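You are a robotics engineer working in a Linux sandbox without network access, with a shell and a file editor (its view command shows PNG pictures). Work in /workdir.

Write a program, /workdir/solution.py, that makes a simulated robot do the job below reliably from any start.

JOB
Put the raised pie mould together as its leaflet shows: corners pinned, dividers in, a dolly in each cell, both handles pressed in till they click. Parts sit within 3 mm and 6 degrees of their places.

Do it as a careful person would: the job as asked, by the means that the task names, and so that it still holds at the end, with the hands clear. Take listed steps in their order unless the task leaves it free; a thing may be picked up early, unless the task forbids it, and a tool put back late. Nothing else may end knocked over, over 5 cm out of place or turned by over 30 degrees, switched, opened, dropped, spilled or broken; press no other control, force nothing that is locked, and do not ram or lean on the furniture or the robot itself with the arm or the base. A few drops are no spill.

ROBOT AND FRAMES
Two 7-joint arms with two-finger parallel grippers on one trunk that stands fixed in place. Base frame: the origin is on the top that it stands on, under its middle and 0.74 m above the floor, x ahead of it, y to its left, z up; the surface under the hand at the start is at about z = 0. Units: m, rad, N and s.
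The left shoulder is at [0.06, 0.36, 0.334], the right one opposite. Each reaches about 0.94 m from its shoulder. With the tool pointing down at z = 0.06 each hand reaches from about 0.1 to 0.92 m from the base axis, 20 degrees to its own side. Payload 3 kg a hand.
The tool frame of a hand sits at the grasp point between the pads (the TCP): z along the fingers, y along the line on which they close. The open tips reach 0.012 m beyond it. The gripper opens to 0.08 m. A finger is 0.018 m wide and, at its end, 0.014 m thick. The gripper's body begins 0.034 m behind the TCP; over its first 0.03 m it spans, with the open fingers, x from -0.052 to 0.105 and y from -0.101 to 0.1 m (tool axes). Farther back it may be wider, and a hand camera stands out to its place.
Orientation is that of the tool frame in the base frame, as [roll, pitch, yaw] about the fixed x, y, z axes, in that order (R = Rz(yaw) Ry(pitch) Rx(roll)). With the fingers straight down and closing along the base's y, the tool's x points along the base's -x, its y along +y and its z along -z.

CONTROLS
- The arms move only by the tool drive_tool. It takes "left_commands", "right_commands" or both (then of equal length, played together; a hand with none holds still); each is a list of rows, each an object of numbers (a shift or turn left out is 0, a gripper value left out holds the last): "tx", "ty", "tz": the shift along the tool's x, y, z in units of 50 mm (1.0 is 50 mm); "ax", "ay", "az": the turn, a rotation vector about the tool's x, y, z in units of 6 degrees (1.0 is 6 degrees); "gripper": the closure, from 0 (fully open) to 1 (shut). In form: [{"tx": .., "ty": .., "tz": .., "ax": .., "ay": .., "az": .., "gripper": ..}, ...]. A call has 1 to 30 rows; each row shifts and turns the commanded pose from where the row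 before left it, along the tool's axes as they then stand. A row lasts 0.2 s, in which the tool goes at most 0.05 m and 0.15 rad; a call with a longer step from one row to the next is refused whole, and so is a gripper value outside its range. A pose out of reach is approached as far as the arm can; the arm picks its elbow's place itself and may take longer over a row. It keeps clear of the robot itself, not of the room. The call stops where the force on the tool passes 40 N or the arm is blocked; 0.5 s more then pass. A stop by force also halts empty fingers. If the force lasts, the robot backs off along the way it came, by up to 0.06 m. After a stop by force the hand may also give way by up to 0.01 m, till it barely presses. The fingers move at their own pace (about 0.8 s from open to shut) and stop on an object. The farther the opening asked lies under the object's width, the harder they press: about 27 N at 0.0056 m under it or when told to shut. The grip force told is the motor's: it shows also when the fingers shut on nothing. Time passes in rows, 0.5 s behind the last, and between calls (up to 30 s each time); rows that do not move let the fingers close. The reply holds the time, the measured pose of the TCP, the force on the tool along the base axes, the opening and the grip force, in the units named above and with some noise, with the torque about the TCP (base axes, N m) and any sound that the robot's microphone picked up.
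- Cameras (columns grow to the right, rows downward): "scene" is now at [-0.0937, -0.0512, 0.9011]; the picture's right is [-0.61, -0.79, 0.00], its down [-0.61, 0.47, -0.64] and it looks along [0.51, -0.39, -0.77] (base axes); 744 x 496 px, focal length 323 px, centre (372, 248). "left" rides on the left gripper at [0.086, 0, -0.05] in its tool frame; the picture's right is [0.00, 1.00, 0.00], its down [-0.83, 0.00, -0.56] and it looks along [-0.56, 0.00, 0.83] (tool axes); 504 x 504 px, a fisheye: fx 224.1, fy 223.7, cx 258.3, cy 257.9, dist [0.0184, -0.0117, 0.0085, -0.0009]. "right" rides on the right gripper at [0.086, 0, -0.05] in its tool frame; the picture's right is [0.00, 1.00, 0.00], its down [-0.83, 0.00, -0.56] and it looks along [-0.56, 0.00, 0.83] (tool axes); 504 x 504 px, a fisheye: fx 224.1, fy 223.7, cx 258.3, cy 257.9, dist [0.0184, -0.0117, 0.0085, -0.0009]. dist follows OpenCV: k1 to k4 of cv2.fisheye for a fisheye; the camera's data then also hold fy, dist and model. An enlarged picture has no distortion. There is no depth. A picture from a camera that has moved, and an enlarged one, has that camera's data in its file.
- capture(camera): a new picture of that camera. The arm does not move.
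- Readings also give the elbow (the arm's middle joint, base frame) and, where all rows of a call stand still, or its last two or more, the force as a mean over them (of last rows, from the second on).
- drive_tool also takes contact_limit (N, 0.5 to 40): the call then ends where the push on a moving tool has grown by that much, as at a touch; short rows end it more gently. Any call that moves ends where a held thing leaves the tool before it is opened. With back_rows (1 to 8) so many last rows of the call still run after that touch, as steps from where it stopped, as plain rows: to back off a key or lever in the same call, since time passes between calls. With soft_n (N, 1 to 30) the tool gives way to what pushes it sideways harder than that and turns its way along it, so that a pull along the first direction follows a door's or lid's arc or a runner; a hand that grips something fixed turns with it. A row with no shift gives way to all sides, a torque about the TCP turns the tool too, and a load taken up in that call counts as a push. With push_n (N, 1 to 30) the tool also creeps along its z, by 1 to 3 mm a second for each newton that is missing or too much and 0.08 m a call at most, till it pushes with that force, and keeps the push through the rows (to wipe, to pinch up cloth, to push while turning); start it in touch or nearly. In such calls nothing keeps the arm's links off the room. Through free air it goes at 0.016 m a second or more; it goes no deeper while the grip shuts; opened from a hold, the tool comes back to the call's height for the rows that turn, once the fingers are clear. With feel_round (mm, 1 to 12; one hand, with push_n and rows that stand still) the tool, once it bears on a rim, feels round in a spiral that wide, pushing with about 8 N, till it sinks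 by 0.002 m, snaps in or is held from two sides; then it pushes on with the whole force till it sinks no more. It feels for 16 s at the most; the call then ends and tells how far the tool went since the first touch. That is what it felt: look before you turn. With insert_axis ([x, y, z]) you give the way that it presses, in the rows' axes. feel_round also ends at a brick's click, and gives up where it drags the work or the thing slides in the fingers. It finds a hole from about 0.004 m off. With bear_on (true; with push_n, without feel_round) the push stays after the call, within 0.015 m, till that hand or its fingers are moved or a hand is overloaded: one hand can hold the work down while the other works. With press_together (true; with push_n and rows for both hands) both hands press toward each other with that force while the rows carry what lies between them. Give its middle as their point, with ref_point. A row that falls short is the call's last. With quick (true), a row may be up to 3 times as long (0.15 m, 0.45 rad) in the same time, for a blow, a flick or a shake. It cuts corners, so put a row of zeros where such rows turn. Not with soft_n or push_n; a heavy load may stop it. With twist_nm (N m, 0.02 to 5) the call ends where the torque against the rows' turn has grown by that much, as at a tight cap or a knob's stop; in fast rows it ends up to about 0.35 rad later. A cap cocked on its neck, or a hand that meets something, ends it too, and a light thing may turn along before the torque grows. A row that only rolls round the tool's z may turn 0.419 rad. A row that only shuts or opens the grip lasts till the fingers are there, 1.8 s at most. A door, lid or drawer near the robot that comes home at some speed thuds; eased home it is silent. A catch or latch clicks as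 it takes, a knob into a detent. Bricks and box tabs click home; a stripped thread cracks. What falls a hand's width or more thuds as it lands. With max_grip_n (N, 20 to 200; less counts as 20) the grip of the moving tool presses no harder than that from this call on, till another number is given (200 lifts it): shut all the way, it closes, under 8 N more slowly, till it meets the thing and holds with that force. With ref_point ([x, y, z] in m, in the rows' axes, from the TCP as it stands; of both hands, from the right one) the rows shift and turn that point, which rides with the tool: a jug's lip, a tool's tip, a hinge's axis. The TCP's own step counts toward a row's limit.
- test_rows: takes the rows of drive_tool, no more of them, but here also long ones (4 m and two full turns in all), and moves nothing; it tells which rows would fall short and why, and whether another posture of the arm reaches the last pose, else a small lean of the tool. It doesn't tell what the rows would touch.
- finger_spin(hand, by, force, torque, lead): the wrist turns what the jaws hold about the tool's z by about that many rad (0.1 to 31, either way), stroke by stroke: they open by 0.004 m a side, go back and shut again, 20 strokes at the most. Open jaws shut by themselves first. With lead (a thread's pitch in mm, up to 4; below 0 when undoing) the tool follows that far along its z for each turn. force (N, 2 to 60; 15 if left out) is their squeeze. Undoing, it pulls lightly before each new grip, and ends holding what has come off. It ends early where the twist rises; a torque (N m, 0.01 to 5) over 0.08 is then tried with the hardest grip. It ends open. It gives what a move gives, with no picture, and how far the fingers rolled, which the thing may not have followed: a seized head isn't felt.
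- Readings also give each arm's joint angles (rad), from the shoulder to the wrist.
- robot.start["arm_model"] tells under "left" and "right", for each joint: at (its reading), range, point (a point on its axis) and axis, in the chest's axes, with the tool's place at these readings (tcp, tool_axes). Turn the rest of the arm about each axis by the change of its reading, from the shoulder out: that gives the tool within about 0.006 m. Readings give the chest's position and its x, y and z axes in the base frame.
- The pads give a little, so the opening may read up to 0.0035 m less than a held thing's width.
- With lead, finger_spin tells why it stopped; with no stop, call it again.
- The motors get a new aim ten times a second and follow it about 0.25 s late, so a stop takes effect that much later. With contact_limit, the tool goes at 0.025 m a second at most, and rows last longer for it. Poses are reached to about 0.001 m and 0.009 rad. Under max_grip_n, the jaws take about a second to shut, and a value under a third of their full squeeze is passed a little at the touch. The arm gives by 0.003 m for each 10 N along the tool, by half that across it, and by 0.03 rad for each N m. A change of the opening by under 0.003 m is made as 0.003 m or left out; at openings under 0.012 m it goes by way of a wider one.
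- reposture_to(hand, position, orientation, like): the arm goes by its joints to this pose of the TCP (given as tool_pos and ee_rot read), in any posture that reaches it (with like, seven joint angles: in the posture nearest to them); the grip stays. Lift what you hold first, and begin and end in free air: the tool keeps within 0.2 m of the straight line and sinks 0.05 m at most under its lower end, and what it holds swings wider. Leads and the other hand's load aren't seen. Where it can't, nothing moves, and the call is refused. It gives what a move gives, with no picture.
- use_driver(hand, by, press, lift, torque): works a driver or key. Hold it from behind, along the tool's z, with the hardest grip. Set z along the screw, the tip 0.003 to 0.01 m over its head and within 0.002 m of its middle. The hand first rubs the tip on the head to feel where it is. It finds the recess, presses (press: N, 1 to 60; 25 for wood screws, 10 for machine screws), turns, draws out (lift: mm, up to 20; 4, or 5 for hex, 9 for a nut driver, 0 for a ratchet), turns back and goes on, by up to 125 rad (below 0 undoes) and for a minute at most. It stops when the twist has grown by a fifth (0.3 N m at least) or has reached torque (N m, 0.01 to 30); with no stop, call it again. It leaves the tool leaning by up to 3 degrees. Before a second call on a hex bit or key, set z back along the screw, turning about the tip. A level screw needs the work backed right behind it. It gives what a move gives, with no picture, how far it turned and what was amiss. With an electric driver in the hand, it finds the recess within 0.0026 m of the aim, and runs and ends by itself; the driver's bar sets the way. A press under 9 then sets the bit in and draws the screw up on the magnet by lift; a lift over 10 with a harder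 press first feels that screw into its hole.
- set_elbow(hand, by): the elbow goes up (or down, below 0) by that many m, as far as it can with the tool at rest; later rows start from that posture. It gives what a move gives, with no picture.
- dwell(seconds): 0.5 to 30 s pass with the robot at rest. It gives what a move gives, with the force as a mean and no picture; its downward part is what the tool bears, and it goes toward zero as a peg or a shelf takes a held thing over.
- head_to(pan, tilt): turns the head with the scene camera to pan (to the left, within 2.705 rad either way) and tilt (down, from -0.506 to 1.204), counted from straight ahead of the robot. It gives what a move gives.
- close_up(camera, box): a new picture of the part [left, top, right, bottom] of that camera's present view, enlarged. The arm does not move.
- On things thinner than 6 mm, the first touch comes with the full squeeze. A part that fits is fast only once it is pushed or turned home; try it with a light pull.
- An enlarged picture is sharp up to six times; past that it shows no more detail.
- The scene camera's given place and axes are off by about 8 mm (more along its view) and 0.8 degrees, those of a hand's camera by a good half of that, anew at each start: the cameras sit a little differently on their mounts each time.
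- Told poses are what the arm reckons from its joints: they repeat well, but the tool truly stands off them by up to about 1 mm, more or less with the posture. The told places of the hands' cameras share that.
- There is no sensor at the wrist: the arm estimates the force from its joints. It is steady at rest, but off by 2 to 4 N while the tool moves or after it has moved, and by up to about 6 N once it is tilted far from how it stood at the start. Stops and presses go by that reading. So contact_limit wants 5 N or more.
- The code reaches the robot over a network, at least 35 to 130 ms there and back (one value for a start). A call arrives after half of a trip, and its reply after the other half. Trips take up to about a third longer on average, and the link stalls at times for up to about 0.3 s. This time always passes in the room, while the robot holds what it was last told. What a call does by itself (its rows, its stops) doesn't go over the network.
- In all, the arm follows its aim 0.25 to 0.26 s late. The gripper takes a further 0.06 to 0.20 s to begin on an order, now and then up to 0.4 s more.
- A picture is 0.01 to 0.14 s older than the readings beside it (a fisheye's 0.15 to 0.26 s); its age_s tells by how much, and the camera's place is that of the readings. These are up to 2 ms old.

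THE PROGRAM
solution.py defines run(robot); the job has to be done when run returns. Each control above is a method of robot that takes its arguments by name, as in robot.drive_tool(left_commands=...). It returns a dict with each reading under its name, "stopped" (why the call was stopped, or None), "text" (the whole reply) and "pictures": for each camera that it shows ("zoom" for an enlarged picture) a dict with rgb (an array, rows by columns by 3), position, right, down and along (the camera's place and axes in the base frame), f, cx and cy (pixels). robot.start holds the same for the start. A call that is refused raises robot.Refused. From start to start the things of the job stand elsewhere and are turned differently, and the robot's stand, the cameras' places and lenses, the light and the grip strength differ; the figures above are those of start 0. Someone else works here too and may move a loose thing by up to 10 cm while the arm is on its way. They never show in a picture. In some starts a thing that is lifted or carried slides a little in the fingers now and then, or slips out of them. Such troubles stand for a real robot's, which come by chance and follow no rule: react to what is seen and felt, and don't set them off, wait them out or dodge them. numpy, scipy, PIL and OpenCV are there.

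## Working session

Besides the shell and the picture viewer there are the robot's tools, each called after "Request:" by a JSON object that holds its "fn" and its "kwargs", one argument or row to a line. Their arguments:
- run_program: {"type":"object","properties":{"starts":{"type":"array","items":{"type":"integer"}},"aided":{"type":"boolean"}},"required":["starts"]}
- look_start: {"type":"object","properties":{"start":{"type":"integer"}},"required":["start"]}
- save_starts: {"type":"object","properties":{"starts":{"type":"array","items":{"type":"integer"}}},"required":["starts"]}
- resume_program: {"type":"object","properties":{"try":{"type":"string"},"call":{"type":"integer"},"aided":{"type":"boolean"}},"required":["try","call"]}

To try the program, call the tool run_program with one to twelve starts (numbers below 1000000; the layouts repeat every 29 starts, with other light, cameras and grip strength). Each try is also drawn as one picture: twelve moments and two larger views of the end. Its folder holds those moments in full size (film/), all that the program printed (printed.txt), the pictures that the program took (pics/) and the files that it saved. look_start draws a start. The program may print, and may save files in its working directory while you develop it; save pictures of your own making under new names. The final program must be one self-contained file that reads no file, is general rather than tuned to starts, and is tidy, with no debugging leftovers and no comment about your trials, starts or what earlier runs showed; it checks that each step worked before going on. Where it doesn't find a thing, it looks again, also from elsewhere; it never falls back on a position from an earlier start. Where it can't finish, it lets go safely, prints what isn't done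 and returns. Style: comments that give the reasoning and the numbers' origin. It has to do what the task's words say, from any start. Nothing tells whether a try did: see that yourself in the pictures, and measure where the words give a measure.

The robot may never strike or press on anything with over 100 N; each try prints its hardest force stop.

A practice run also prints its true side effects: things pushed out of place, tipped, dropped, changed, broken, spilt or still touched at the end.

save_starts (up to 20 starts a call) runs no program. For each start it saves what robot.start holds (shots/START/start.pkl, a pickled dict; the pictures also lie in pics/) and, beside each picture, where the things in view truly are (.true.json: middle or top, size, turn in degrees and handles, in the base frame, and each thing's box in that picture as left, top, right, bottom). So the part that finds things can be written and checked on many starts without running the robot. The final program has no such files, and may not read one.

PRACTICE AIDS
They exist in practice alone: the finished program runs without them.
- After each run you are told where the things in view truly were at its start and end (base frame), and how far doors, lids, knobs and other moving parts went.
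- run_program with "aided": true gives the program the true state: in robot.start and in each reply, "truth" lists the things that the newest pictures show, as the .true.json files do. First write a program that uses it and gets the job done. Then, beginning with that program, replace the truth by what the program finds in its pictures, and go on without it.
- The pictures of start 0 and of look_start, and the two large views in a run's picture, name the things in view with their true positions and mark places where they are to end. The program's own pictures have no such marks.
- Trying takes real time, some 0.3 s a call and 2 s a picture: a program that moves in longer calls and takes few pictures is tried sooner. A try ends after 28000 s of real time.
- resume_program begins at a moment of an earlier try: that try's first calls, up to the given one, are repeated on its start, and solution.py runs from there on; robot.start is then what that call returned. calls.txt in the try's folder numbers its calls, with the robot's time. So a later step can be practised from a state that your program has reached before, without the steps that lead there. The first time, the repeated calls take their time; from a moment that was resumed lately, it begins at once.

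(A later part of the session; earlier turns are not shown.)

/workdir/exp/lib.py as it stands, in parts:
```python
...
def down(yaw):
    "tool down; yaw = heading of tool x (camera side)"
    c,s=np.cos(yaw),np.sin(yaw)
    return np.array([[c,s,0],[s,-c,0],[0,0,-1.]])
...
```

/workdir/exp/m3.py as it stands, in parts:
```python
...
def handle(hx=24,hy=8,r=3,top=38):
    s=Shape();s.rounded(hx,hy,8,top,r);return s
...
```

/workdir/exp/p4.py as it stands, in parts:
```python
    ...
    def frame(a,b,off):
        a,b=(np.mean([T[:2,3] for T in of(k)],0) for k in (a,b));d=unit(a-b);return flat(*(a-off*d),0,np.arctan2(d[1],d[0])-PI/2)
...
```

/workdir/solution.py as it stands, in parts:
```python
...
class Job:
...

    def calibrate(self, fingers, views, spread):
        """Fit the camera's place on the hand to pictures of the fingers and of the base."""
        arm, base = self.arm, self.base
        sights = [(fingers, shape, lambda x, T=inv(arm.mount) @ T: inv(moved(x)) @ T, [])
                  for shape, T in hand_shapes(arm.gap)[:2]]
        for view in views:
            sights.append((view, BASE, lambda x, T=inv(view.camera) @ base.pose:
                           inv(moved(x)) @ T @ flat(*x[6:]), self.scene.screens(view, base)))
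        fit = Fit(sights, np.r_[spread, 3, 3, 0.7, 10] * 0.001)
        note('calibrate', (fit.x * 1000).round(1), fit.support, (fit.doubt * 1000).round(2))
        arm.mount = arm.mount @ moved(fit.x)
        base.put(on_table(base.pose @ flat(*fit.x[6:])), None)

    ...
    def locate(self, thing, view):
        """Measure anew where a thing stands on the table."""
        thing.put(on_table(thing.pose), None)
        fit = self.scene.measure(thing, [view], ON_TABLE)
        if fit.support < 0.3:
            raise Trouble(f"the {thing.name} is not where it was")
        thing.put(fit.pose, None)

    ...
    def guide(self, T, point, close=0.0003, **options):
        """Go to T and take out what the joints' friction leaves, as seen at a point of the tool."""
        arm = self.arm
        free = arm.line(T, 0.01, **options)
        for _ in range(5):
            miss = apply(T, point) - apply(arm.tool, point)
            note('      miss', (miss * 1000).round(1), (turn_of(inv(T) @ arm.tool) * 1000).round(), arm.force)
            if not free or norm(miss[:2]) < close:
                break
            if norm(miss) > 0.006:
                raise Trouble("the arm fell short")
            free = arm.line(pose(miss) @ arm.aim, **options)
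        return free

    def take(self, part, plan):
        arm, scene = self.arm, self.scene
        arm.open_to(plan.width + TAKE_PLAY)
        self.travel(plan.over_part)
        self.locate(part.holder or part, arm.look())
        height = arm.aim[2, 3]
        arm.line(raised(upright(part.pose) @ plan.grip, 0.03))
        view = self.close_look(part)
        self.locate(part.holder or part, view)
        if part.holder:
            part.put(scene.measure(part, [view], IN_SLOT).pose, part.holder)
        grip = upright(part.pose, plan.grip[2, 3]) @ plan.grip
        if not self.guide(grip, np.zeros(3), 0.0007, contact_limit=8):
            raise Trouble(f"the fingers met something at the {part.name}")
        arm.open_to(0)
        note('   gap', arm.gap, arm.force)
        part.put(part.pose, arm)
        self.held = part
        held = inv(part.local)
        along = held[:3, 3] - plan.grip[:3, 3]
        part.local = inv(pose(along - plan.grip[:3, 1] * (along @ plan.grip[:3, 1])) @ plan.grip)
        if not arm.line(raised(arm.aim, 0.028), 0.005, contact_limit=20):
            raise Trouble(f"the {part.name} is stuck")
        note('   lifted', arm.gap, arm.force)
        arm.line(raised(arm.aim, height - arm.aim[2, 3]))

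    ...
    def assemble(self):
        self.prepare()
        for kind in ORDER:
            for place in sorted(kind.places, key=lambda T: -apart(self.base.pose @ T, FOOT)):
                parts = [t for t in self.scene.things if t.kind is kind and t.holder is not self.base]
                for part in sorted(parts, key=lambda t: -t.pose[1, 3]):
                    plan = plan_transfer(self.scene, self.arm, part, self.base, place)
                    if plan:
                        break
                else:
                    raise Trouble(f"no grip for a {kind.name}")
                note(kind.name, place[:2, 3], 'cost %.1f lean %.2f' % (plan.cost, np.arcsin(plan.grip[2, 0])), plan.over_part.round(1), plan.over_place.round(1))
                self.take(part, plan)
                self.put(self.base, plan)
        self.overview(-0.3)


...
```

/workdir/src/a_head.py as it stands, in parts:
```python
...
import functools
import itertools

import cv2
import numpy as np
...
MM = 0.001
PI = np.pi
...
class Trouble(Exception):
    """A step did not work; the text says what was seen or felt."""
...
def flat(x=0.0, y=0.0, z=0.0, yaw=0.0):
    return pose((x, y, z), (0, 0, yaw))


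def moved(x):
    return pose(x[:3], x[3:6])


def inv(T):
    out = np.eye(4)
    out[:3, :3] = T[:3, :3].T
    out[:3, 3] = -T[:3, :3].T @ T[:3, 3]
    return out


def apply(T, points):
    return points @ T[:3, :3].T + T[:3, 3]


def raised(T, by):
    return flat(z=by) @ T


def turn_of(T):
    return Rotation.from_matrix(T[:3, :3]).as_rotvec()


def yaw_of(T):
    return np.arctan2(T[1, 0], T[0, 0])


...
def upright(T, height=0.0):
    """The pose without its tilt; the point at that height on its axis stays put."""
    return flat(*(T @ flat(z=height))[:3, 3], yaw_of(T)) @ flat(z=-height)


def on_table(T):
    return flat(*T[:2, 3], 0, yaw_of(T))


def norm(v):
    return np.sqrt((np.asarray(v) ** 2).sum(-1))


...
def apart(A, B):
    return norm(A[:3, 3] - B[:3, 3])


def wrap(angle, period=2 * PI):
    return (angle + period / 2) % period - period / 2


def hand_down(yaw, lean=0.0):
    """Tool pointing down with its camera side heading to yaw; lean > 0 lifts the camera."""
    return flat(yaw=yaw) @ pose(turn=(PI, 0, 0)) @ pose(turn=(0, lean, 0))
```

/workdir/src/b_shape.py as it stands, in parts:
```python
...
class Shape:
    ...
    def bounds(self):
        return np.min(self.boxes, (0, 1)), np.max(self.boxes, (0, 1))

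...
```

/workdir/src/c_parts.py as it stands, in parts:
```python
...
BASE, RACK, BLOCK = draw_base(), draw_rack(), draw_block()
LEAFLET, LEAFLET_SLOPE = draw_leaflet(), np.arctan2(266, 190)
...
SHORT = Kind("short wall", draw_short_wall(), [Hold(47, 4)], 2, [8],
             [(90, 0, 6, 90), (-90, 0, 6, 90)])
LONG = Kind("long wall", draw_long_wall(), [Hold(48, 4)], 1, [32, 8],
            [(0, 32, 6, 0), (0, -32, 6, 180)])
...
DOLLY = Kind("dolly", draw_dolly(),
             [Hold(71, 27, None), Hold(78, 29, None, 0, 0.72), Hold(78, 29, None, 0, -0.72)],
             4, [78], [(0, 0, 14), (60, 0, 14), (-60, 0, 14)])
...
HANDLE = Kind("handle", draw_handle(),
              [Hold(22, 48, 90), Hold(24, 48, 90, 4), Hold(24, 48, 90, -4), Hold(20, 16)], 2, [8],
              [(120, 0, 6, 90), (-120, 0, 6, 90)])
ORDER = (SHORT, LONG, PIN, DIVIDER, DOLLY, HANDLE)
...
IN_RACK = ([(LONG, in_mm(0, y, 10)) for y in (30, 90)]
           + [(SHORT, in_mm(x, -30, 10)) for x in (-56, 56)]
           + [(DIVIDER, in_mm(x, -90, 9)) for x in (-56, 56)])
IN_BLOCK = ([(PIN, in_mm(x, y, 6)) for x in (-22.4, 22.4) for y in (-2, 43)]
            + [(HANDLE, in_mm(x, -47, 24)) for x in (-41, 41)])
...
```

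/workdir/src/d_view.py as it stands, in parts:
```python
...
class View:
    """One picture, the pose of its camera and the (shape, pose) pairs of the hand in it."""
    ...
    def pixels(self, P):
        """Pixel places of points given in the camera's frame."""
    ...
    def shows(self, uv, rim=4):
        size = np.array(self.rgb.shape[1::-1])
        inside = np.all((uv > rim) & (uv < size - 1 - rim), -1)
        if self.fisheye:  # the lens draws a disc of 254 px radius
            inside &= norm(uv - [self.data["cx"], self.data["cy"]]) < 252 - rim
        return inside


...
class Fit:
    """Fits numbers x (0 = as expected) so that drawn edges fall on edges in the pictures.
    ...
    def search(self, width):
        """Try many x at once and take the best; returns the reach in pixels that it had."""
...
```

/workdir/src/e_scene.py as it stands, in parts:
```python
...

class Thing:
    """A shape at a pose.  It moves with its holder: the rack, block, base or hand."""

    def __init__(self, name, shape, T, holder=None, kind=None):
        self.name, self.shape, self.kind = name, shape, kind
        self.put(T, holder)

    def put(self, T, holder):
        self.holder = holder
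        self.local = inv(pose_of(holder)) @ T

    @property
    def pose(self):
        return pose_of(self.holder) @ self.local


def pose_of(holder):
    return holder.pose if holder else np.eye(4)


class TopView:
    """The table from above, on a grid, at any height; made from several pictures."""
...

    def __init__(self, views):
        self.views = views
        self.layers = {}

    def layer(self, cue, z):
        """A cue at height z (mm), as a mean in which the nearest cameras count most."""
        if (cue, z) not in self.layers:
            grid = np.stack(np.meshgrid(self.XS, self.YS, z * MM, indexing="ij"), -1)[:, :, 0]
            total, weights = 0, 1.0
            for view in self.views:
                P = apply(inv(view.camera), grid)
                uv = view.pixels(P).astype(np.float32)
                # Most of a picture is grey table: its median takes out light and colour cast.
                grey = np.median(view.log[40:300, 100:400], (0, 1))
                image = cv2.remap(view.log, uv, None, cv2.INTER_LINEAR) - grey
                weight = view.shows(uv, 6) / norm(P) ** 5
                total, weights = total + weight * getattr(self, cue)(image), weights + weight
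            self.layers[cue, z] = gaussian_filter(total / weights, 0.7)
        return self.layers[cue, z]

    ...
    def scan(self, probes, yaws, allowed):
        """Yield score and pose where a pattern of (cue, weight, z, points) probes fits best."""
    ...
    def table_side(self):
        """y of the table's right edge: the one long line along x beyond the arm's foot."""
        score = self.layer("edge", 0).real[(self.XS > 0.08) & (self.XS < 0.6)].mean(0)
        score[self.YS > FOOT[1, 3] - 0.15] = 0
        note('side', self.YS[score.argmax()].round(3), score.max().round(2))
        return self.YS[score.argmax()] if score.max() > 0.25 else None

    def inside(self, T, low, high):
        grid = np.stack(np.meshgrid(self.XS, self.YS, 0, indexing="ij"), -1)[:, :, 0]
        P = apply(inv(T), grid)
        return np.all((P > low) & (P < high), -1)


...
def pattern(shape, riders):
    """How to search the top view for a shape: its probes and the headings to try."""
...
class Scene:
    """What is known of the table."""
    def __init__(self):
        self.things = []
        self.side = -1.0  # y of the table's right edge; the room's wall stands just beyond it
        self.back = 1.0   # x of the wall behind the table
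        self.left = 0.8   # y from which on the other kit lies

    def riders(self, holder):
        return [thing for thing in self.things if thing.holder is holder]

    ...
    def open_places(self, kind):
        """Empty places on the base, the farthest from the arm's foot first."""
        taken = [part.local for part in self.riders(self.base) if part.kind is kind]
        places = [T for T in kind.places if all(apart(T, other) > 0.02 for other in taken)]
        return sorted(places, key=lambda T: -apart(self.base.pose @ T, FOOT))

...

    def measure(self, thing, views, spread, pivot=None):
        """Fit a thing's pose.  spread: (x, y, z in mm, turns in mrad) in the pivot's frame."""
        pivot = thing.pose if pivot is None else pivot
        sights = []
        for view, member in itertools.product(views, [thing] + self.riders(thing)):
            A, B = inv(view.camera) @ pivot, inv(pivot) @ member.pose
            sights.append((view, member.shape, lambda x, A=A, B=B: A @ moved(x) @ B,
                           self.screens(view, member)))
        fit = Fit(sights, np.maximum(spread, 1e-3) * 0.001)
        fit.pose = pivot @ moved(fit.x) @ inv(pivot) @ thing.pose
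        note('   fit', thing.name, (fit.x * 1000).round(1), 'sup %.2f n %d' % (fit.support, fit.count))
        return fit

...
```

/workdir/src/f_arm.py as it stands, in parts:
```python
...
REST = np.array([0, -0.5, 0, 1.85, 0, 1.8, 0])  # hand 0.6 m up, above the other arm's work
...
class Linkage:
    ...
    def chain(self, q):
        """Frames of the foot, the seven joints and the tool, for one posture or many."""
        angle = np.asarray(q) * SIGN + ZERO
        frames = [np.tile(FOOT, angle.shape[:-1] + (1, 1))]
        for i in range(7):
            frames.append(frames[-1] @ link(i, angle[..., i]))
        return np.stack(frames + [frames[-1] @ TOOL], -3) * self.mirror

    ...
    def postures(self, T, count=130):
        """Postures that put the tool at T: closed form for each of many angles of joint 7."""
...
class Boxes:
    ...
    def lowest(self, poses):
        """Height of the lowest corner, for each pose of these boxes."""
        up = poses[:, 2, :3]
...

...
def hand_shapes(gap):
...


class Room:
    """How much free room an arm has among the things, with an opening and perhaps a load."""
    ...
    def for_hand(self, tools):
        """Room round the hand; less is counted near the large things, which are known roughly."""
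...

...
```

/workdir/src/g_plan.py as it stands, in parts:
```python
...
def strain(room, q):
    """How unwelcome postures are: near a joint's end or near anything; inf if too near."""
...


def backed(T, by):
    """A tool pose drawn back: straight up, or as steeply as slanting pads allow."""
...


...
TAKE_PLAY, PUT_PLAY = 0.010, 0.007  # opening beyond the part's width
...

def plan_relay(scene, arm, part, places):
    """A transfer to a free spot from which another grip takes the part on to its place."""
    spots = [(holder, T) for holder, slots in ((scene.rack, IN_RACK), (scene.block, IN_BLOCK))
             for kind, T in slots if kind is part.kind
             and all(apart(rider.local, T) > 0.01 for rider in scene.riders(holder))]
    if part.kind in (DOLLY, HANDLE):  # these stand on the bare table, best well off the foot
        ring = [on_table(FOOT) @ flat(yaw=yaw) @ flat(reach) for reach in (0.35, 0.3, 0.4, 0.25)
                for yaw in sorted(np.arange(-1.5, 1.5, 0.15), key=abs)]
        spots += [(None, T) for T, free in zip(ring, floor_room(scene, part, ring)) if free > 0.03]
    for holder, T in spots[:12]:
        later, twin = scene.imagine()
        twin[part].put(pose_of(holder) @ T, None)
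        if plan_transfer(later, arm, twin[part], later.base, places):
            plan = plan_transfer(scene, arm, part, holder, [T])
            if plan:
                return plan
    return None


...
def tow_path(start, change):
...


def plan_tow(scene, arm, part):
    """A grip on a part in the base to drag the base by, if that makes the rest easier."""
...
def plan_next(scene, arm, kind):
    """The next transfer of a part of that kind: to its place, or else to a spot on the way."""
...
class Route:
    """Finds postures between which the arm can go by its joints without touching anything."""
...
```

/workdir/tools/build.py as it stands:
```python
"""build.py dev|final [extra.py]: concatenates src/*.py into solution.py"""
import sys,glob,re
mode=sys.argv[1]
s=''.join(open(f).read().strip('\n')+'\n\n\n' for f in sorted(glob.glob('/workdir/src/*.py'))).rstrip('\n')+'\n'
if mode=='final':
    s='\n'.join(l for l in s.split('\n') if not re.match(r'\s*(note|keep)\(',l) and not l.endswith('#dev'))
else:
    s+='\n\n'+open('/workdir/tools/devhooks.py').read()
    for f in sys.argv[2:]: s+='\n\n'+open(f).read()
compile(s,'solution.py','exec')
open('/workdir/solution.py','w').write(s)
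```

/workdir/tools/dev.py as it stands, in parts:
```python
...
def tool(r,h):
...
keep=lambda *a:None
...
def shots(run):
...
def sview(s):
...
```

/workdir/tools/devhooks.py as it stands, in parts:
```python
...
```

```bash
cd /workdir && export OMP_NUM_THREADS=1 && cat > src/h_robot.py <<'E'
# ----------------------------------------------------------------------- arm's drive

def told_camera(picture):
    T = pose(picture["position"])
    u, _, v = np.linalg.svd(np.stack([picture[k] for k in ("right", "down", "along")], 1))
    T[:3, :3] = u @ v
    return T


class Arm(Linkage):
    """One arm with its gripper and its camera."""

    def __init__(self, robot, name):
        super().__init__(name)
        self.robot, self.clicks = robot, 0
        self.read(robot.start)
        self.aim = self.tool  # rows count from the pose last commanded, not from the one reached
        self.lens = View(robot.start["pictures"][name], None)
        self.told_mount = inv(self.tool) @ told_camera(self.lens.data)
        self.mount = self.told_mount

    @property
    def pose(self):
        """Lets the hand be the holder of a thing."""
        return self.tool

    def read(self, reply):
        position, angles, self.q, self.gap, self.force = (
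            np.array(reply[f"{self.name}_{key}"], float)
            for key in ("tool_pos", "ee_rot", "joint angles", "finger_gap", "wrist_force"))
        self.tool = pose(position, Rotation.from_euler("xyz", angles).as_rotvec())
        self.clicks += bool(re.search("heard:.*(snap|click)", reply["text"]))
        note('HEARD', re.search("heard:.*", reply["text"])[0], reply['time']) if 'heard:' in reply['text'] else 0
        _state['time'] = reply['time']  #dev
        return reply

    def call(self, control, aim, **arguments):
        """Make one move; True unless something stopped it."""
        reply = self.read(control(**arguments))
        self.aim = self.tool if reply["stopped"] else aim
        note('STOP', reply['stopped'][:150], self.force, self.gap) if reply['stopped'] and 'as was asked' not in reply['stopped'] else 0
        return not reply["stopped"]

    def drive(self, rows, aim, **options):
        return self.call(self.robot.drive_tool, aim, **{f"{self.name}_commands": rows}, **options)

    def line(self, *poses, step=0.02, **options):
        """Go straight from pose to pose, by at most step metres a row; True unless stopped."""
        rows = []
        for before, T in zip((self.aim, *poses), poses):
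            change = inv(before) @ T
            shift, turn = change[:3, 3], turn_of(change)
            count = min(int(max(norm(shift) / step, norm(turn) / 0.1)) + 1, 30 // len(poses))
            for i in range(count):
                row = np.r_[shift @ pose(turn=turn * i / count)[:3, :3] / 0.05, turn / np.radians(6)]
                rows.append(dict(zip(("tx", "ty", "tz", "ax", "ay", "az"), (row / count).tolist())))
        return self.drive(rows, poses[-1], **options)

    def open_to(self, gap):
        self.drive([{"gripper": float(np.clip(1 - gap / 0.08, 0, 1))}], self.aim)

    def go(self, q, splits=3):
        """Go to a posture by the joints; a move that swings too wide for one call is halved."""
        T = self.chain(q)[8]
        angles = Rotation.from_matrix(T[:3, :3]).as_euler("xyz")
        try:
            free = self.call(self.robot.reposture_to, T, hand=self.name, position=T[:3, 3].tolist(),
                             orientation=angles.tolist(), like=q.tolist())
        except self.robot.Refused as refusal:
            note('refused', str(refusal)[:200], self.q, q)
            if not splits:
                raise Trouble(f"the arm refused a move: {refusal}") from None
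            self.go((self.q + q) / 2, splits - 1)
            return self.go(q, splits - 1)
        if not free:
            raise Trouble("the arm was stopped on its way")
        note('off posture', self.q - q) if abs(self.q - q).max() > .12 else 0

    def look(self, at=None):
        """A picture of the hand camera: all of it, or enlarged round the given points."""
        if at is None:
            picture = self.read(self.robot.capture(camera=self.name))["pictures"][self.name]
        else:
            uv = self.lens.pixels(apply(inv(self.tool @ self.mount), at))
            # The palm fills the picture from row 430 down.
            low, high = np.clip(uv.min(0) - 15, 40, 350), np.clip(uv.max(0) + 15, 120, (464, 425))
            if max(high - low) > 330:  # an enlargement that wide is coarser than the fisheye
                return self.look()
            reply = self.robot.close_up(camera=self.name, box=np.r_[low, high].round().tolist())
            picture = self.read(reply)["pictures"]["zoom"]
        hand = [(shape, inv(self.mount) @ T) for shape, T in hand_shapes(self.gap)[:3]]
        view = View(picture, told_camera(picture) @ inv(self.told_mount) @ self.mount, hand)
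        keep(self, view)
        return view
E
python - <<'E'
s=open('src/a_head.py').read()
s=s.replace("import itertools\n","import itertools\nimport re\n")
open('src/a_head.py','w').write(s)
s=open('src/e_scene.py').read()
s=s.replace('''        self.put(T, holder)

    def put''','''        self.width = None    # between the pads, while it is held
        self.astray = False  # a part that stands neither on the table nor down in a slot
        self.put(T, holder)

    def put''')
s=s.replace('''        return pose_of(self.holder) @ self.local
''','''        return pose_of(self.holder) @ self.local

    def corners(self):
        return apply(self.pose, self.shape.corners())
''')
s=s.replace("    def __init__(self, views):\n        self.views = views\n","    def __init__(self, views, load=None):\n        self.views = views\n        self.clear = np.ones(views[0].rgb.shape[:2], np.uint8)\n        if load:  # a part in the hand covers the same pixels in every picture\n            uv = views[-1].pixels(apply(inv(views[-1].camera) @ load.pose, load.shape.points))\n            cv2.fillConvexPoly(self.clear, cv2.convexHull(uv.astype(np.int32)), 0)\n            self.clear = cv2.erode(self.clear, np.ones((21, 21)))\n")
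s=s.replace("weight = view.shows(uv, 6) / norm(P) ** 5","weight = view.shows(uv, 6) * cv2.remap(self.clear, uv, None, 0) / norm(P) ** 5")
s=s.replace("        self.things = []\n        self.side","""        self.things = []
        self.base, self.rack, self.block = (
            Thing(name, shape, np.eye(4))
            for name, shape in (("base", BASE), ("rack", RACK), ("block", BLOCK)))
        self.side""")
a=s.index("    def measure(self")
s=s[:a]+'''    def measure(self, thing, views, spread, pivot=None, alone=False):
        """Fit a thing's pose.  spread: (x, y, z in mm, turns in mrad) in the pivot's frame."""
        pivot = thing.pose if pivot is None else pivot
        members, sights = [thing] + ([] if alone else self.riders(thing)), []
        for view, member in itertools.product(views, members):
            A, B = inv(view.camera) @ pivot, inv(pivot) @ member.pose
            sights.append((view, member.shape, lambda x, A=A, B=B: A @ moved(x) @ B,
                           self.screens(view, member)))
        fit = Fit(sights, np.maximum(spread, 1e-3) * 0.001)
        fit.pose = pivot @ moved(fit.x) @ inv(pivot) @ thing.pose
        note('   fit', thing.name, 'held' * (type(thing.holder).__name__ == 'Arm') + 'alone' * alone, (fit.x * 1000).round(1), 'sup %.2f n %d' % (fit.support, fit.count))
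        return fit

    def measure_on_table(self, thing, views, far=3):
        """Fit a thing that may have slid on the table by some mm."""
        swing = 0.7 * far / abs(thing.shape.corners()[:, :2]).max()  # as far at its ends
        return self.measure(thing, views, (far, far, 0.7, 2, 2, swing),
                            flat(*thing.corners().mean(0)[:2]))

    def find(self, thing, top, known):
        """Put a thing where the top view shows it; False if it is nowhere to be seen.

        A thing that is known already is sought round its last place and heading.
        """
        probes, yaws = pattern(thing.shape, self.riders(thing))
        before, allowed = thing.pose, top.inside(np.eye(4), -2, (2, self.left + 0.1, 2))
        if known:
            allowed &= top.inside(on_table(before), -0.16, 0.16)
            yaws = yaws if thing.kind else yaws[abs(wrap(yaws - yaw_of(before))) < 1.2]
        for other in self.things:
            if other is not thing and not other.holder:
                low, high = other.shape.bounds()
                allowed &= ~top.inside(other.pose, low - 0.018, high + 0.018)
        best = 0, None
        for score, T in itertools.islice(top.scan(probes, yaws, allowed), 5):
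            thing.put(T, None)
            fit = self.measure_on_table(thing, top.nearest(T), 4)
            note('      score %.2f' % score)
            if fit.support > LIKELY and score + fit.support > best[0]:
                best = score + fit.support, on_table(fit.pose)
        thing.put(best[1] if best[0] else before, None)
        note('find', thing.name, best[0], thing.pose[:2, 3], np.degrees(yaw_of(thing.pose)))
        return best[0] > 0
'''
s=s.replace('''    def inside(self''','''    def nearest(self, T):
        return sorted(self.views, key=lambda view: apart(view.camera, T))[:2]

    def inside(self''')
s=s.replace('''class Thing:''','''# A fit's support is 0.5 to 0.7 where the thing is, and 0.2 to 0.35 where it is not.
SURE, LIKELY = 0.45, 0.37


class Thing:''')
open('src/e_scene.py','w').write(s)

s=open('src/g_plan.py').read()
s=s.replace('''def plan_relay(scene, arm, part, places):
    """A transfer to a free spot from which another grip takes the part on to its place."""
''','''def free_spots(scene, part):
    """(holder, pose on it) where a part can be set down for a while."""
''').replace('''    for holder, T in spots[:12]:
''','''    return spots[:12]


def plan_relay(scene, arm, part, places):
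    """A transfer to a free spot from which another grip takes the part on to its place."""
    for holder, T in free_spots(scene, part):
''')
open('src/g_plan.py','w').write(s)
E
cat > src/i_job.py <<'E'
# ------------------------------------------------------------------------------- job

# How far a fit may stray: (x, y, z in mm, turns in mrad).
IN_SLOT = (1, 1, 0.5, 25, 25, 20)
STEADY = (0.7, 0.7, 0.5, 2, 2, 5)
IN_HAND = (1.2, 0.4, 0.8, 20, 20, 15)  # along the tool's axes
SLID = (7, 0.4, 7, 20, 200, 15)        # the pads leave a part free only in their own plane

TOUCH = 8  # N; the force reading wanders by up to 4 N in a move
# The slots' bevels take in a part from 1.3 mm off; each new attempt aims a little elsewhere.
NUDGES = np.array([(0, 0), (0, 0), (1, 0), (-1, 0), (0, 1), (0, -1)]) * 1.2 * MM


class Job:
    def __init__(self, robot):
        self.arm, idle = Arm(robot, "right"), Arm(robot, "left")
        self.arm.other, idle.other = idle, self.arm
        self.scene = Scene()
        _state['scene'] = self.scene  #dev
        self.over = None     # the pose from which the hand last came down
        self.lost = None     # a part that is not where it should be
        self.unlatched = []  # handles in their slots that have not clicked
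        self.bar = SURE      # support below which a thing counts as moved

    @property
    def held(self):
        return next(iter(self.scene.riders(self.arm)), None)

    # ---- getting about

    def room(self):
        load = (self.held.shape, self.held.local) if self.held else None
        return Room(self.scene, self.arm, self.arm.gap, self.held, load)

    def travel(self, q):
        self.over = None
        for posture in Route(self.room(), self.arm.q, q).find():
            self.arm.go(posture)
        self.over = self.arm.aim

    def visit(self, poses):
        """Go to the handiest of some poses of the tool; False if the arm reaches none."""
        room = self.room()
        q = np.vstack([self.arm.postures(T) for T in poses])
        if len(q):
            cost = strain(room, q) + 0.2 * norm(q - self.arm.q) + abs(q[:, 2])
            cost[room.for_hand(self.arm.chain(q)[:, 8]) < 0.02] = np.inf
            if np.isfinite(cost.min()):
                self.travel(q[cost.argmin()])
                return True
        return False

    def approach(self, T):
        """Go down to T: quickly above the tallest things, then feeling the way."""
        arm = self.arm
        quick = backed(T, max(0.108 - self.room().hand.lowest(T[None])[0], 0.004))
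        free = quick[2, 3] > arm.aim[2, 3] - 0.015 or arm.line(quick)
        if not (free and arm.line(T, contact_limit=TOUCH)):
            raise Trouble("the hand met something on its way down")
        if apart(arm.tool, T) > 0.004:
            raise Trouble("the arm fell short")

    def lower(self, T, point, close):
        """Go down to T so that a point of the tool ends close to its line; False at a touch.

        The joints' friction leaves a miss that hardly changes while the way stays the same.
        So the hand steps aside first, and always arrives from above.
        """
        arm, aim = self.arm, T
        for _ in range(4):
            lag = (apply(arm.aim, point) - apply(arm.tool, point))[:2]
            aim = flat(*0.6 * (lag - (aim - T)[:2, 3])) @ aim
            above = backed(aim, max(apart(arm.aim, aim), 0.006))
            if not arm.line(above, aim, contact_limit=TOUCH):
                return False
            miss = apply(T, point) - apply(arm.tool, point)
            note('      miss', (miss * 1000).round(1), 'lag', (lag * 1000).round(1), (turn_of(inv(T) @ arm.tool) * 1000).round(), arm.force)
            if norm(miss) > 0.005:
                raise Trouble("the arm fell short")
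            if norm(miss[:2]) < close:
                break
        return True

    def rise(self):
        """Go back up to the height from which the hand came."""
        arm = self.arm
        if self.over is not None and self.over[2, 3] > arm.aim[2, 3] + 0.002:
            steep = (backed(arm.aim, 1) - arm.aim)[2, 3]
            if not arm.line(backed(arm.aim, (self.over - arm.aim)[2, 3] / steep)):
                raise Trouble("the hand was stopped on its way up")

    # ---- looking

    def calibrate(self, fingers, views, spread):
        """Fit the camera's place on the hand to pictures of the fingers and of the base."""
        arm, base = self.arm, self.scene.base
        sights = [(fingers, shape, lambda x, T=inv(arm.mount) @ T: inv(moved(x)) @ T, [])
                  for shape, T in hand_shapes(arm.gap)[:2]]
        for view in views:
            sights.append((view, BASE, lambda x, T=inv(view.camera) @ base.pose:
                           inv(moved(x)) @ T @ flat(*x[6:]), self.scene.screens(view, base)))
        fit = Fit(sights, np.r_[spread, 3, 3, 0.7, 10] * 0.001)
        # Every picture has to agree: the base may have been moved between two of them.
        agreed = [Fit([(view, shape, lambda x, T=place(fit.x): T, screens)], [1]).support
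                  for view, shape, place, screens in sights]
        note('calibrate', (fit.x * 1000).round(1), fit.support, np.round(agreed, 2))
        if min(agreed[2:], default=1) < self.bar:
            raise Trouble("the pictures of the base do not agree")
        arm.mount = arm.mount @ moved(fit.x)
        base.put(on_table(base.pose @ flat(*fit.x[6:])), None)

    def overview(self, again):
        """Whole pictures from above the table; the second time from other sides."""
        views = []
        for y in (-0.42, -0.18, 0.08) if not again else (0.0, -0.3, -0.46, -0.7):
            views += self.picture_from_above(y, again)
        return views

    def picture_from_above(self, y, again=False):
        # 0.34 m up the hand is above the leaflets, and the camera sees the table's whole depth.
        poses = [flat(0.42, y, 0.34) @ hand_down(PI, 0.3)]
        if again:
            poses = [flat(x, y, 0.28) @ hand_down(yaw, 0.4)
                     for x in (0.3, 0.38) for yaw in (-PI / 2, 0, PI / 2)]
        return [self.arm.look()] if self.visit(poses) else []

    def survey(self):
        """Find whatever is not known yet, or no longer where it was."""
        scene, views = self.scene, []
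        for again in (False, True):
            views += self.overview(again)
            if scene.side is UNSEEN:
                scene.side = TopView(views).table_side() or UNSEEN
            if scene.side is not UNSEEN and scene.side < -0.73 and not again:
                views += self.picture_from_above(-0.6)
            missing = self.find_all(TopView(views, self.held))
            if not missing and scene.side is not UNSEEN:
                return
        raise Trouble(f"the {missing or 'edge of the table'} is not to be seen")

    def find_all(self, top):
        """Bring the scene up to date from a top view; returns the name of what is missing."""
        scene = self.scene
        for thing in scene.things[:]:
            if not thing.holder and not thing.astray and thing is not self.lost:
                fit = scene.measure_on_table(thing, top.nearest(thing.pose))
                if fit.support > (SURE if thing.shape is not LEAFLET else 0):
                    thing.put(on_table(fit.pose), None)
                elif not scene.find(thing, top, True):
                    return thing.name
        while self.unseen:
            thing, kit = self.unseen[0]
            group = [thing] + [Thing(kind.name, kind.shape, T, thing, kind) for kind, T in kit]
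            scene.things += group
            if not scene.find(thing, top, False):
                del scene.things[-len(group):]
                return thing.name
            del self.unseen[0]
            if thing.shape is LEAFLET:  # it leans on the back wall
                scene.back = min(scene.back, thing.corners()[:, 0].max())
            if thing is scene.rack:     # the last of this kit towards the other one
                scene.left = thing.corners()[:, 1].max() + 0.02
        if self.lost and not self.seek(self.lost, top):
            return self.lost.name
        self.lost = None
        return None

    def seek(self, part, top):
        """Find a part that has left the fingers: in a slot, in its place or on the table."""
        scene = self.scene
        spots = [(scene.base, T) for T in scene.open_places(part.kind)]
        spots += [spot for spot in free_spots(scene, part) if spot[0]]
        fits, last = [], part.pose
        for holder, T in spots:
            part.put(holder.pose @ T, None)
            fits.append((scene.measure(part, top.nearest(part.pose), IN_SLOT).support, holder, T))
        support, holder, T = max(fits, key=lambda row: row[0])
        if support > SURE:
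            part.put(holder.pose @ T, holder)
            return True
        part.put(on_table(last), None)
        return part.kind is DOLLY and scene.find(part, top, True)

    def prepare(self):
        """Park the left arm, find the kit and measure where the hand's camera sits."""
        arm, idle, scene = self.arm, self.arm.other, self.scene
        if abs(idle.q - REST).max() > 0.3:
            for q in np.r_[idle.q[0], -0.3, 0, 2.1, 0, 1.3, idle.q[6]], REST:  # draw in, then swing
                for posture in Route(Room(scene, idle, idle.gap), idle.q, q).find():
                    idle.go(posture)
        arm.open_to(0.04)
        self.picture_from_above(-0.42)
        fingers = arm.look(np.vstack([apply(arm.tool @ T, shape.points)
                                      for shape, T in hand_shapes(arm.gap)[:2]]))
        self.calibrate(fingers, [], (4, 4, 10, 8, 8, 8))
        self.survey()
        views = []
        for yaw in (PI / 2, PI, 1.5 * PI):
            x, y = scene.base.pose[:2, 3]
            if self.visit([flat(x + dx, y + dy, 0.17) @ hand_down(yaw, 0.3)
                           for dx in (0, 0.05, 0.1) for dy in (-0.05, 0, 0.05)]):
                views.append(arm.look(scene.base.corners()))
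        self.calibrate(fingers, views, (1, 1, 1, 8, 8, 8))

    def locate(self, thing):
        """Measure anew, from above, where a thing stands on the table; returns the picture."""
        view = self.arm.look(np.vstack([t.corners() for t in (thing, self.held) if t]))
        self.check_grip(view)
        if not thing.astray:
            thing.put(on_table(thing.pose), None)
        fit = self.scene.measure_on_table(thing, [view])
        if fit.support < self.bar:
            raise Trouble(f"the {thing.name} is not where it was")
        thing.put(fit.pose, None)
        return view

    def check_grip(self, view=None):
        """Make sure that a held part is still there, and see how it sits in the fingers."""
        arm, part = self.arm, self.held
        if part and arm.gap < 0.5 * part.width:
            raise Trouble(f"the {part.name} has slipped out of the fingers")
        if part and view:
            fit, slid = (self.scene.measure(part, [view], s, arm.tool) for s in (IN_HAND, SLID))
            part.put((slid if slid.support > fit.support + 0.07 else fit).pose, arm)

    # ---- moving a part

    def grasp(self, plan):
        """Shut the fingers on a part."""
        arm, scene, part = self.arm, self.scene, plan.part
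        level = part.pose if part.astray else None
        arm.open_to(plan.width + TAKE_PLAY)
        self.travel(plan.over_part)
        self.locate(part.holder or part)

        def grip():  # the pads set upright a part that leans in its slot
            return (part.pose if part.astray else upright(part.pose, plan.grip[2, 3])) @ plan.grip

        self.approach(backed(grip(), 0.028))
        view = arm.look(part.corners())
        fit = (scene.measure(part, [view], IN_SLOT) if part.holder
               else scene.measure_on_table(part, [view]))
        if fit.support < self.bar - 0.05:
            raise Trouble(f"the {part.name} is not under the fingers")
        slot = part.local
        part.put(fit.pose, part.holder)
        T, part.local = grip(), slot if part.holder else part.local
        if not self.lower(T, np.zeros(3), 0.0012):
            raise Trouble(f"the fingers met something at the {part.name}")
        arm.open_to(0)
        note('   gap', arm.gap, arm.force)
        if not -0.0035 < arm.gap - plan.width < 0.003 or arm.gap < 0.0015:
            raise Trouble(f"the fingers shut to {arm.gap / MM:.1f} mm on the {part.name}")
        return T

    def take(self, plan):
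        arm, part = self.arm, plan.part
        miss = (inv(arm.tool if 0 else np.eye(4)))
        T = self.grasp(plan)
        miss = (inv(arm.tool) @ T)[:3, 3] * [1, 0, 1]  # the pads draw the part to their middle
        part.put(arm.tool @ pose(miss) @ inv(plan.grip), arm)
        part.width, part.astray = plan.width, False
        if not arm.line(backed(arm.aim, 0.028), contact_limit=25):  # a pin stands 26 mm deep
            raise Trouble(f"the {part.name} did not come out freely")
        self.rise()
        self.check_grip()

    def insert(self, plan, nudge):
        """Lower the held part into its place; returns how far above it the part came to rest."""
        arm, scene, part, holder = self.arm, self.scene, plan.part, plan.holder

        def goal(above):
            return pose_of(holder) @ plan.place @ flat(*nudge, above) @ inv(part.local)

        def height():
            self.check_grip()
            return (part.pose - pose_of(holder) @ plan.place)[2, 3]

        gates = part.kind.gates if holder else [0.008]
        above = self.locate(holder) if holder else None
        self.approach(goal(gates[0] + 0.009))
        view = arm.look(np.vstack([part.corners(), part.corners() - [0, 0, height()]]))
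        self.check_grip(view)
        if holder:  # by its own edges: what stands in it has half a millimetre of play
            holder.put(scene.measure(holder, [above, view], STEADY, alone=True).pose, None)
        if all(self.lower(goal(gate + 0.002), part.local[:3, 3], 0.0007) for gate in gates):
            arm.line(raised(arm.aim, -gates[-1] - 0.0025), contact_limit=TOUCH)
            if 0.0015 < height() < gates[-1] - 0.003:  # it is in, but binds
                note('   binds', height())
                arm.line(raised(arm.aim, -height() - 0.002), contact_limit=2 * TOUCH)
        note('   seat', (inv(pose_of(holder) @ plan.place) @ part.pose)[:3, 3] * 1000, arm.force)
        return height()

    def press(self):
        """Push down by 2 mm (7 N) at a time till a handle clicks; a catch takes up to 25 N."""
        arm, before = self.arm, self.arm.clicks
        for _ in range(9):
            if arm.clicks > before or arm.force[2] > 30 or not arm.line(raised(arm.aim, -0.002)):
                break
            note('   press', arm.tool[2, 3], arm.force, arm.clicks)
        arm.line(arm.tool)
        return arm.clicks > before

    def let_go(self, width):
        self.arm.open_to(width + PUT_PLAY)
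        if not self.arm.line(backed(self.arm.aim, 0.03), step=0.008):
            raise Trouble("the fingers caught on something")

    def put(self, plan):
        arm, scene, part = self.arm, self.scene, plan.part
        self.travel(plan.over_place)
        clicks = arm.clicks
        for nudge in NUDGES:
            height = self.insert(plan, nudge)
            if height < 0.003:
                break
            arm.line(raised(arm.aim, 0.01), contact_limit=25)
            self.rise()
        else:
            raise Trouble(f"the {part.name} stops {height / MM:.0f} mm above its place")
        loose = part.kind is HANDLE and plan.holder is scene.base and not (arm.clicks > clicks or self.press())
        part.put(pose_of(plan.holder) @ plan.place, plan.holder)
        self.let_go(plan.width)
        fit = scene.measure(part, [arm.look(part.corners())], IN_SLOT)
        if loose:
            self.unlatched.append(part)
            self.press_on_top(part)
        self.rise()
        if fit.support < 0.25 or norm(fit.x[:3]) > 0.003 or norm(fit.x[3:]) > np.radians(6):
            note('DOUBT')

    def press_on_top(self, handle):
        """Press a handle home with the lowest edge of the shut fingertips."""
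        arm = self.arm
        arm.open_to(0)
        edge = min(apply(arm.aim, np.array([(-8.9, 0, 10.3), (8.9, 0, 10.3)]) * MM), key=lambda p: p[2])
        T = pose(apply(handle.pose, np.array([0, 0, 0.038])) - edge) @ arm.aim
        arm.line(raised(T, 0.006), T, contact_limit=TOUCH)
        if self.press():
            self.unlatched.remove(handle)

    def tow(self, plan):
        """Drag the base by a part that stands in it."""
        arm, base = self.arm, self.scene.base
        self.grasp(plan)
        start, end = on_table(base.pose), inv(base.pose) @ plan.place
        held = inv(start) @ arm.aim
        path = tow_path(start, np.r_[end[:2, 3], 0, yaw_of(end)])
        free = arm.line(*[T @ held for T in path], contact_limit=20)
        note('   towed', arm.force, arm.gap, arm.tool[:3, 3] - arm.aim[:3, 3])
        arm.line(arm.tool)
        base.put(on_table(arm.tool @ inv(held)), None)
        self.let_go(plan.width)
        self.rise()
        self.locate(base)
        if not free:
            raise Trouble("the base did not slide freely")

    # ---- the whole

    def recover(self, trouble):
        """Get the hand clear after a step that went wrong, and look at the table anew."""
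        print(f"Starting a step again: {trouble}.")
        note('TROUBLE', trouble)
        arm, part = self.arm, self.held
        arm.drive([{}, {}], arm.aim) if 0 else arm.line(arm.aim)
        if part and arm.gap < 0.5 * part.width:
            part.put(part.pose, None)
            self.lost = part
        elif not part:
            arm.open_to(arm.gap + PUT_PLAY)
        self.rise()
        self.survey()

    def persist(self, step):
        """Do a step; after trouble look again and repeat it, with less trust in the first look."""
        self.bar = SURE
        for attempt in range(5):
            try:
                if attempt:
                    self.recover(trouble)
                return step()
            except (Trouble, self.arm.robot.Refused) as error:
                trouble, self.bar = error, max(self.bar - 0.06, 0.3)
        raise Trouble(trouble)

    def move_part(self, kind):
        if not self.scene.loose(kind):
            return None
        plan = plan_next(self.scene, self.arm, kind)
        if not plan:
            raise Trouble(f"the hand has no way to move a {kind.name}")
        note('MOVE', kind.name, plan.holder and plan.holder.name, plan.place[:2, 3], 'cost %.1f lean %.2f' % (plan.cost, np.arcsin(plan.grip[2, 0])), plan.over_part.round(1), plan.over_place.round(1), 't', _state['time'])
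        if not self.held:
            self.take(plan)
        self.put(plan)
        return plan.part

    def make_room(self, part):
        plan = plan_tow(self.scene, self.arm, part)
        if plan:
            self.tow(plan)

    def assemble(self):
        scene = self.scene
        self.unseen = [(Thing("leaflet", LEAFLET, np.eye(4)), []) for _ in range(2)]
        self.unseen += [(scene.base, []), (scene.rack, IN_RACK), (scene.block, IN_BLOCK)]
        self.unseen += [(Thing(DOLLY.name, DOLLY.shape, np.eye(4), None, DOLLY), []) for _ in range(3)]
        self.persist(self.prepare)
        for kind in ORDER:
            while scene.loose(kind):
                part = self.persist(lambda: self.move_part(kind))
                if kind in (SHORT, LONG, HANDLE) and len(scene.loose(kind)) == 1 and part and part.holder is scene.base:
                    self.persist(lambda: self.make_room(part))
        self.picture_from_above(-0.3)


def run(robot):
    Job(robot).assemble()
E
sed -i 's/        self.side = -1.0  # y/        self.side = UNSEEN  # y/; s/^SURE, LIKELY = 0.45, 0.37/SURE, LIKELY = 0.45, 0.37\nUNSEEN = -1.0/' src/e_scene.py
sed -i '/miss = (inv(arm.tool if 0/d; /level = part.pose if part.astray/d; s/arm.drive(\[{}, {}\], arm.aim) if 0 else arm.line(arm.aim)/arm.line(arm.aim)/' src/i_job.py
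cat > exp/h9.py <<'E'
exec(open('/workdir/tools/dev.py').read())
for r in sys.argv[1:]:
    S=shots(r);top=TopView([sview(s) for s in S[1:5] if s['data'].get('model')=='fisheye'])
    j=Job.__new__(Job);j.scene=scene=Scene();j.lost=None
    j.unseen=[(Thing("leaflet", LEAFLET, np.eye(4)), []) for _ in range(2)]+[(scene.base, []), (scene.rack, IN_RACK), (scene.block, IN_BLOCK)]+[(Thing(DOLLY.name, DOLLY.shape, np.eye(4), None, DOLLY), []) for _ in range(3)]
    L=[]
    def note(*a):
        if a[0]=='   fit': L.append(a[-1][4:8])
        elif 'score' in a[0]: L[-1]=a[0][-4:]+'+'+L[-1]
        else: print(a[1],*L);L.clear()
    print(j.find_all(top))
E
python exp/h9.py 010_start4 010_start28
```

```text
leaflet 0.94+0.37 0.77+0.50 0.60+0.18 0.49+0.23 0.49+0.41
leaflet 0.77+0.52 0.60+0.18 0.49+0.38 0.46+0.27 0.46+0.24
base 0.97+0.76 0.60+0.32 0.58+0.30 0.55+0.27 0.54+0.22
rack 0.97+0.52 0.74+0.24 0.66+0.21 0.62+0.32 0.62+0.32
block 0.96+0.67 0.77+0.34 0.67+0.27 0.62+0.26 0.59+0.38
dolly 0.75+0.68 0.69+0.67 0.65+0.63 0.47+0.32 0.43+0.40
dolly 0.69+0.67 0.65+0.64 0.47+0.32 0.42+0.31 0.37+0.29
dolly 0.65+0.66 0.47+0.32 0.42+0.34 0.37+0.28 0.34+0.21
None
leaflet 0.90+0.37 0.86+0.29 0.69+0.30 0.62+0.25 0.62+0.25
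leaflet 0.86+0.29 0.55+0.20 0.54+0.29 0.52+0.24 0.48+0.23
leaflet
```

```bash
cd /workdir && export OMP_NUM_THREADS=1 && python - <<'E'
s=open('src/e_scene.py').read()
s=s.replace("            if fit.support > LIKELY and score + fit.support > best[0]:","            likely = fit.support > LIKELY or thing.shape is LEAFLET  # that is drawn only roughly\n            if likely and score + fit.support > max(best[0], 1.05):")
open('src/e_scene.py','w').write(s)
E
python exp/h9.py 010_start28 && python tools/build.py dev
```

```text
leaflet 0.90+0.38 0.86+0.28 0.69+0.29 0.62+0.25 0.62+0.19
leaflet 0.86+0.29 0.55+0.21 0.54+0.25 0.52+0.24 0.48+0.24
base 0.89+0.74 0.53+0.33 0.51+0.27 0.51+0.30 0.51+0.22
rack 1.07+0.58 0.73+0.39 0.72+0.24 0.71+0.21 0.69+0.31
block 0.96+0.62 0.75+0.31 0.69+0.31 0.66+0.23 0.58+0.34
dolly 0.74+0.61 0.68+0.68 0.67+0.39 0.52+0.36 0.47+0.32
dolly 0.74+0.61 0.67+0.40 0.52+0.36 0.43+0.24 0.41+0.28
dolly 0.67+0.38 0.43+0.24 0.41+0.28 0.40+0.32 0.37+0.31
None
```

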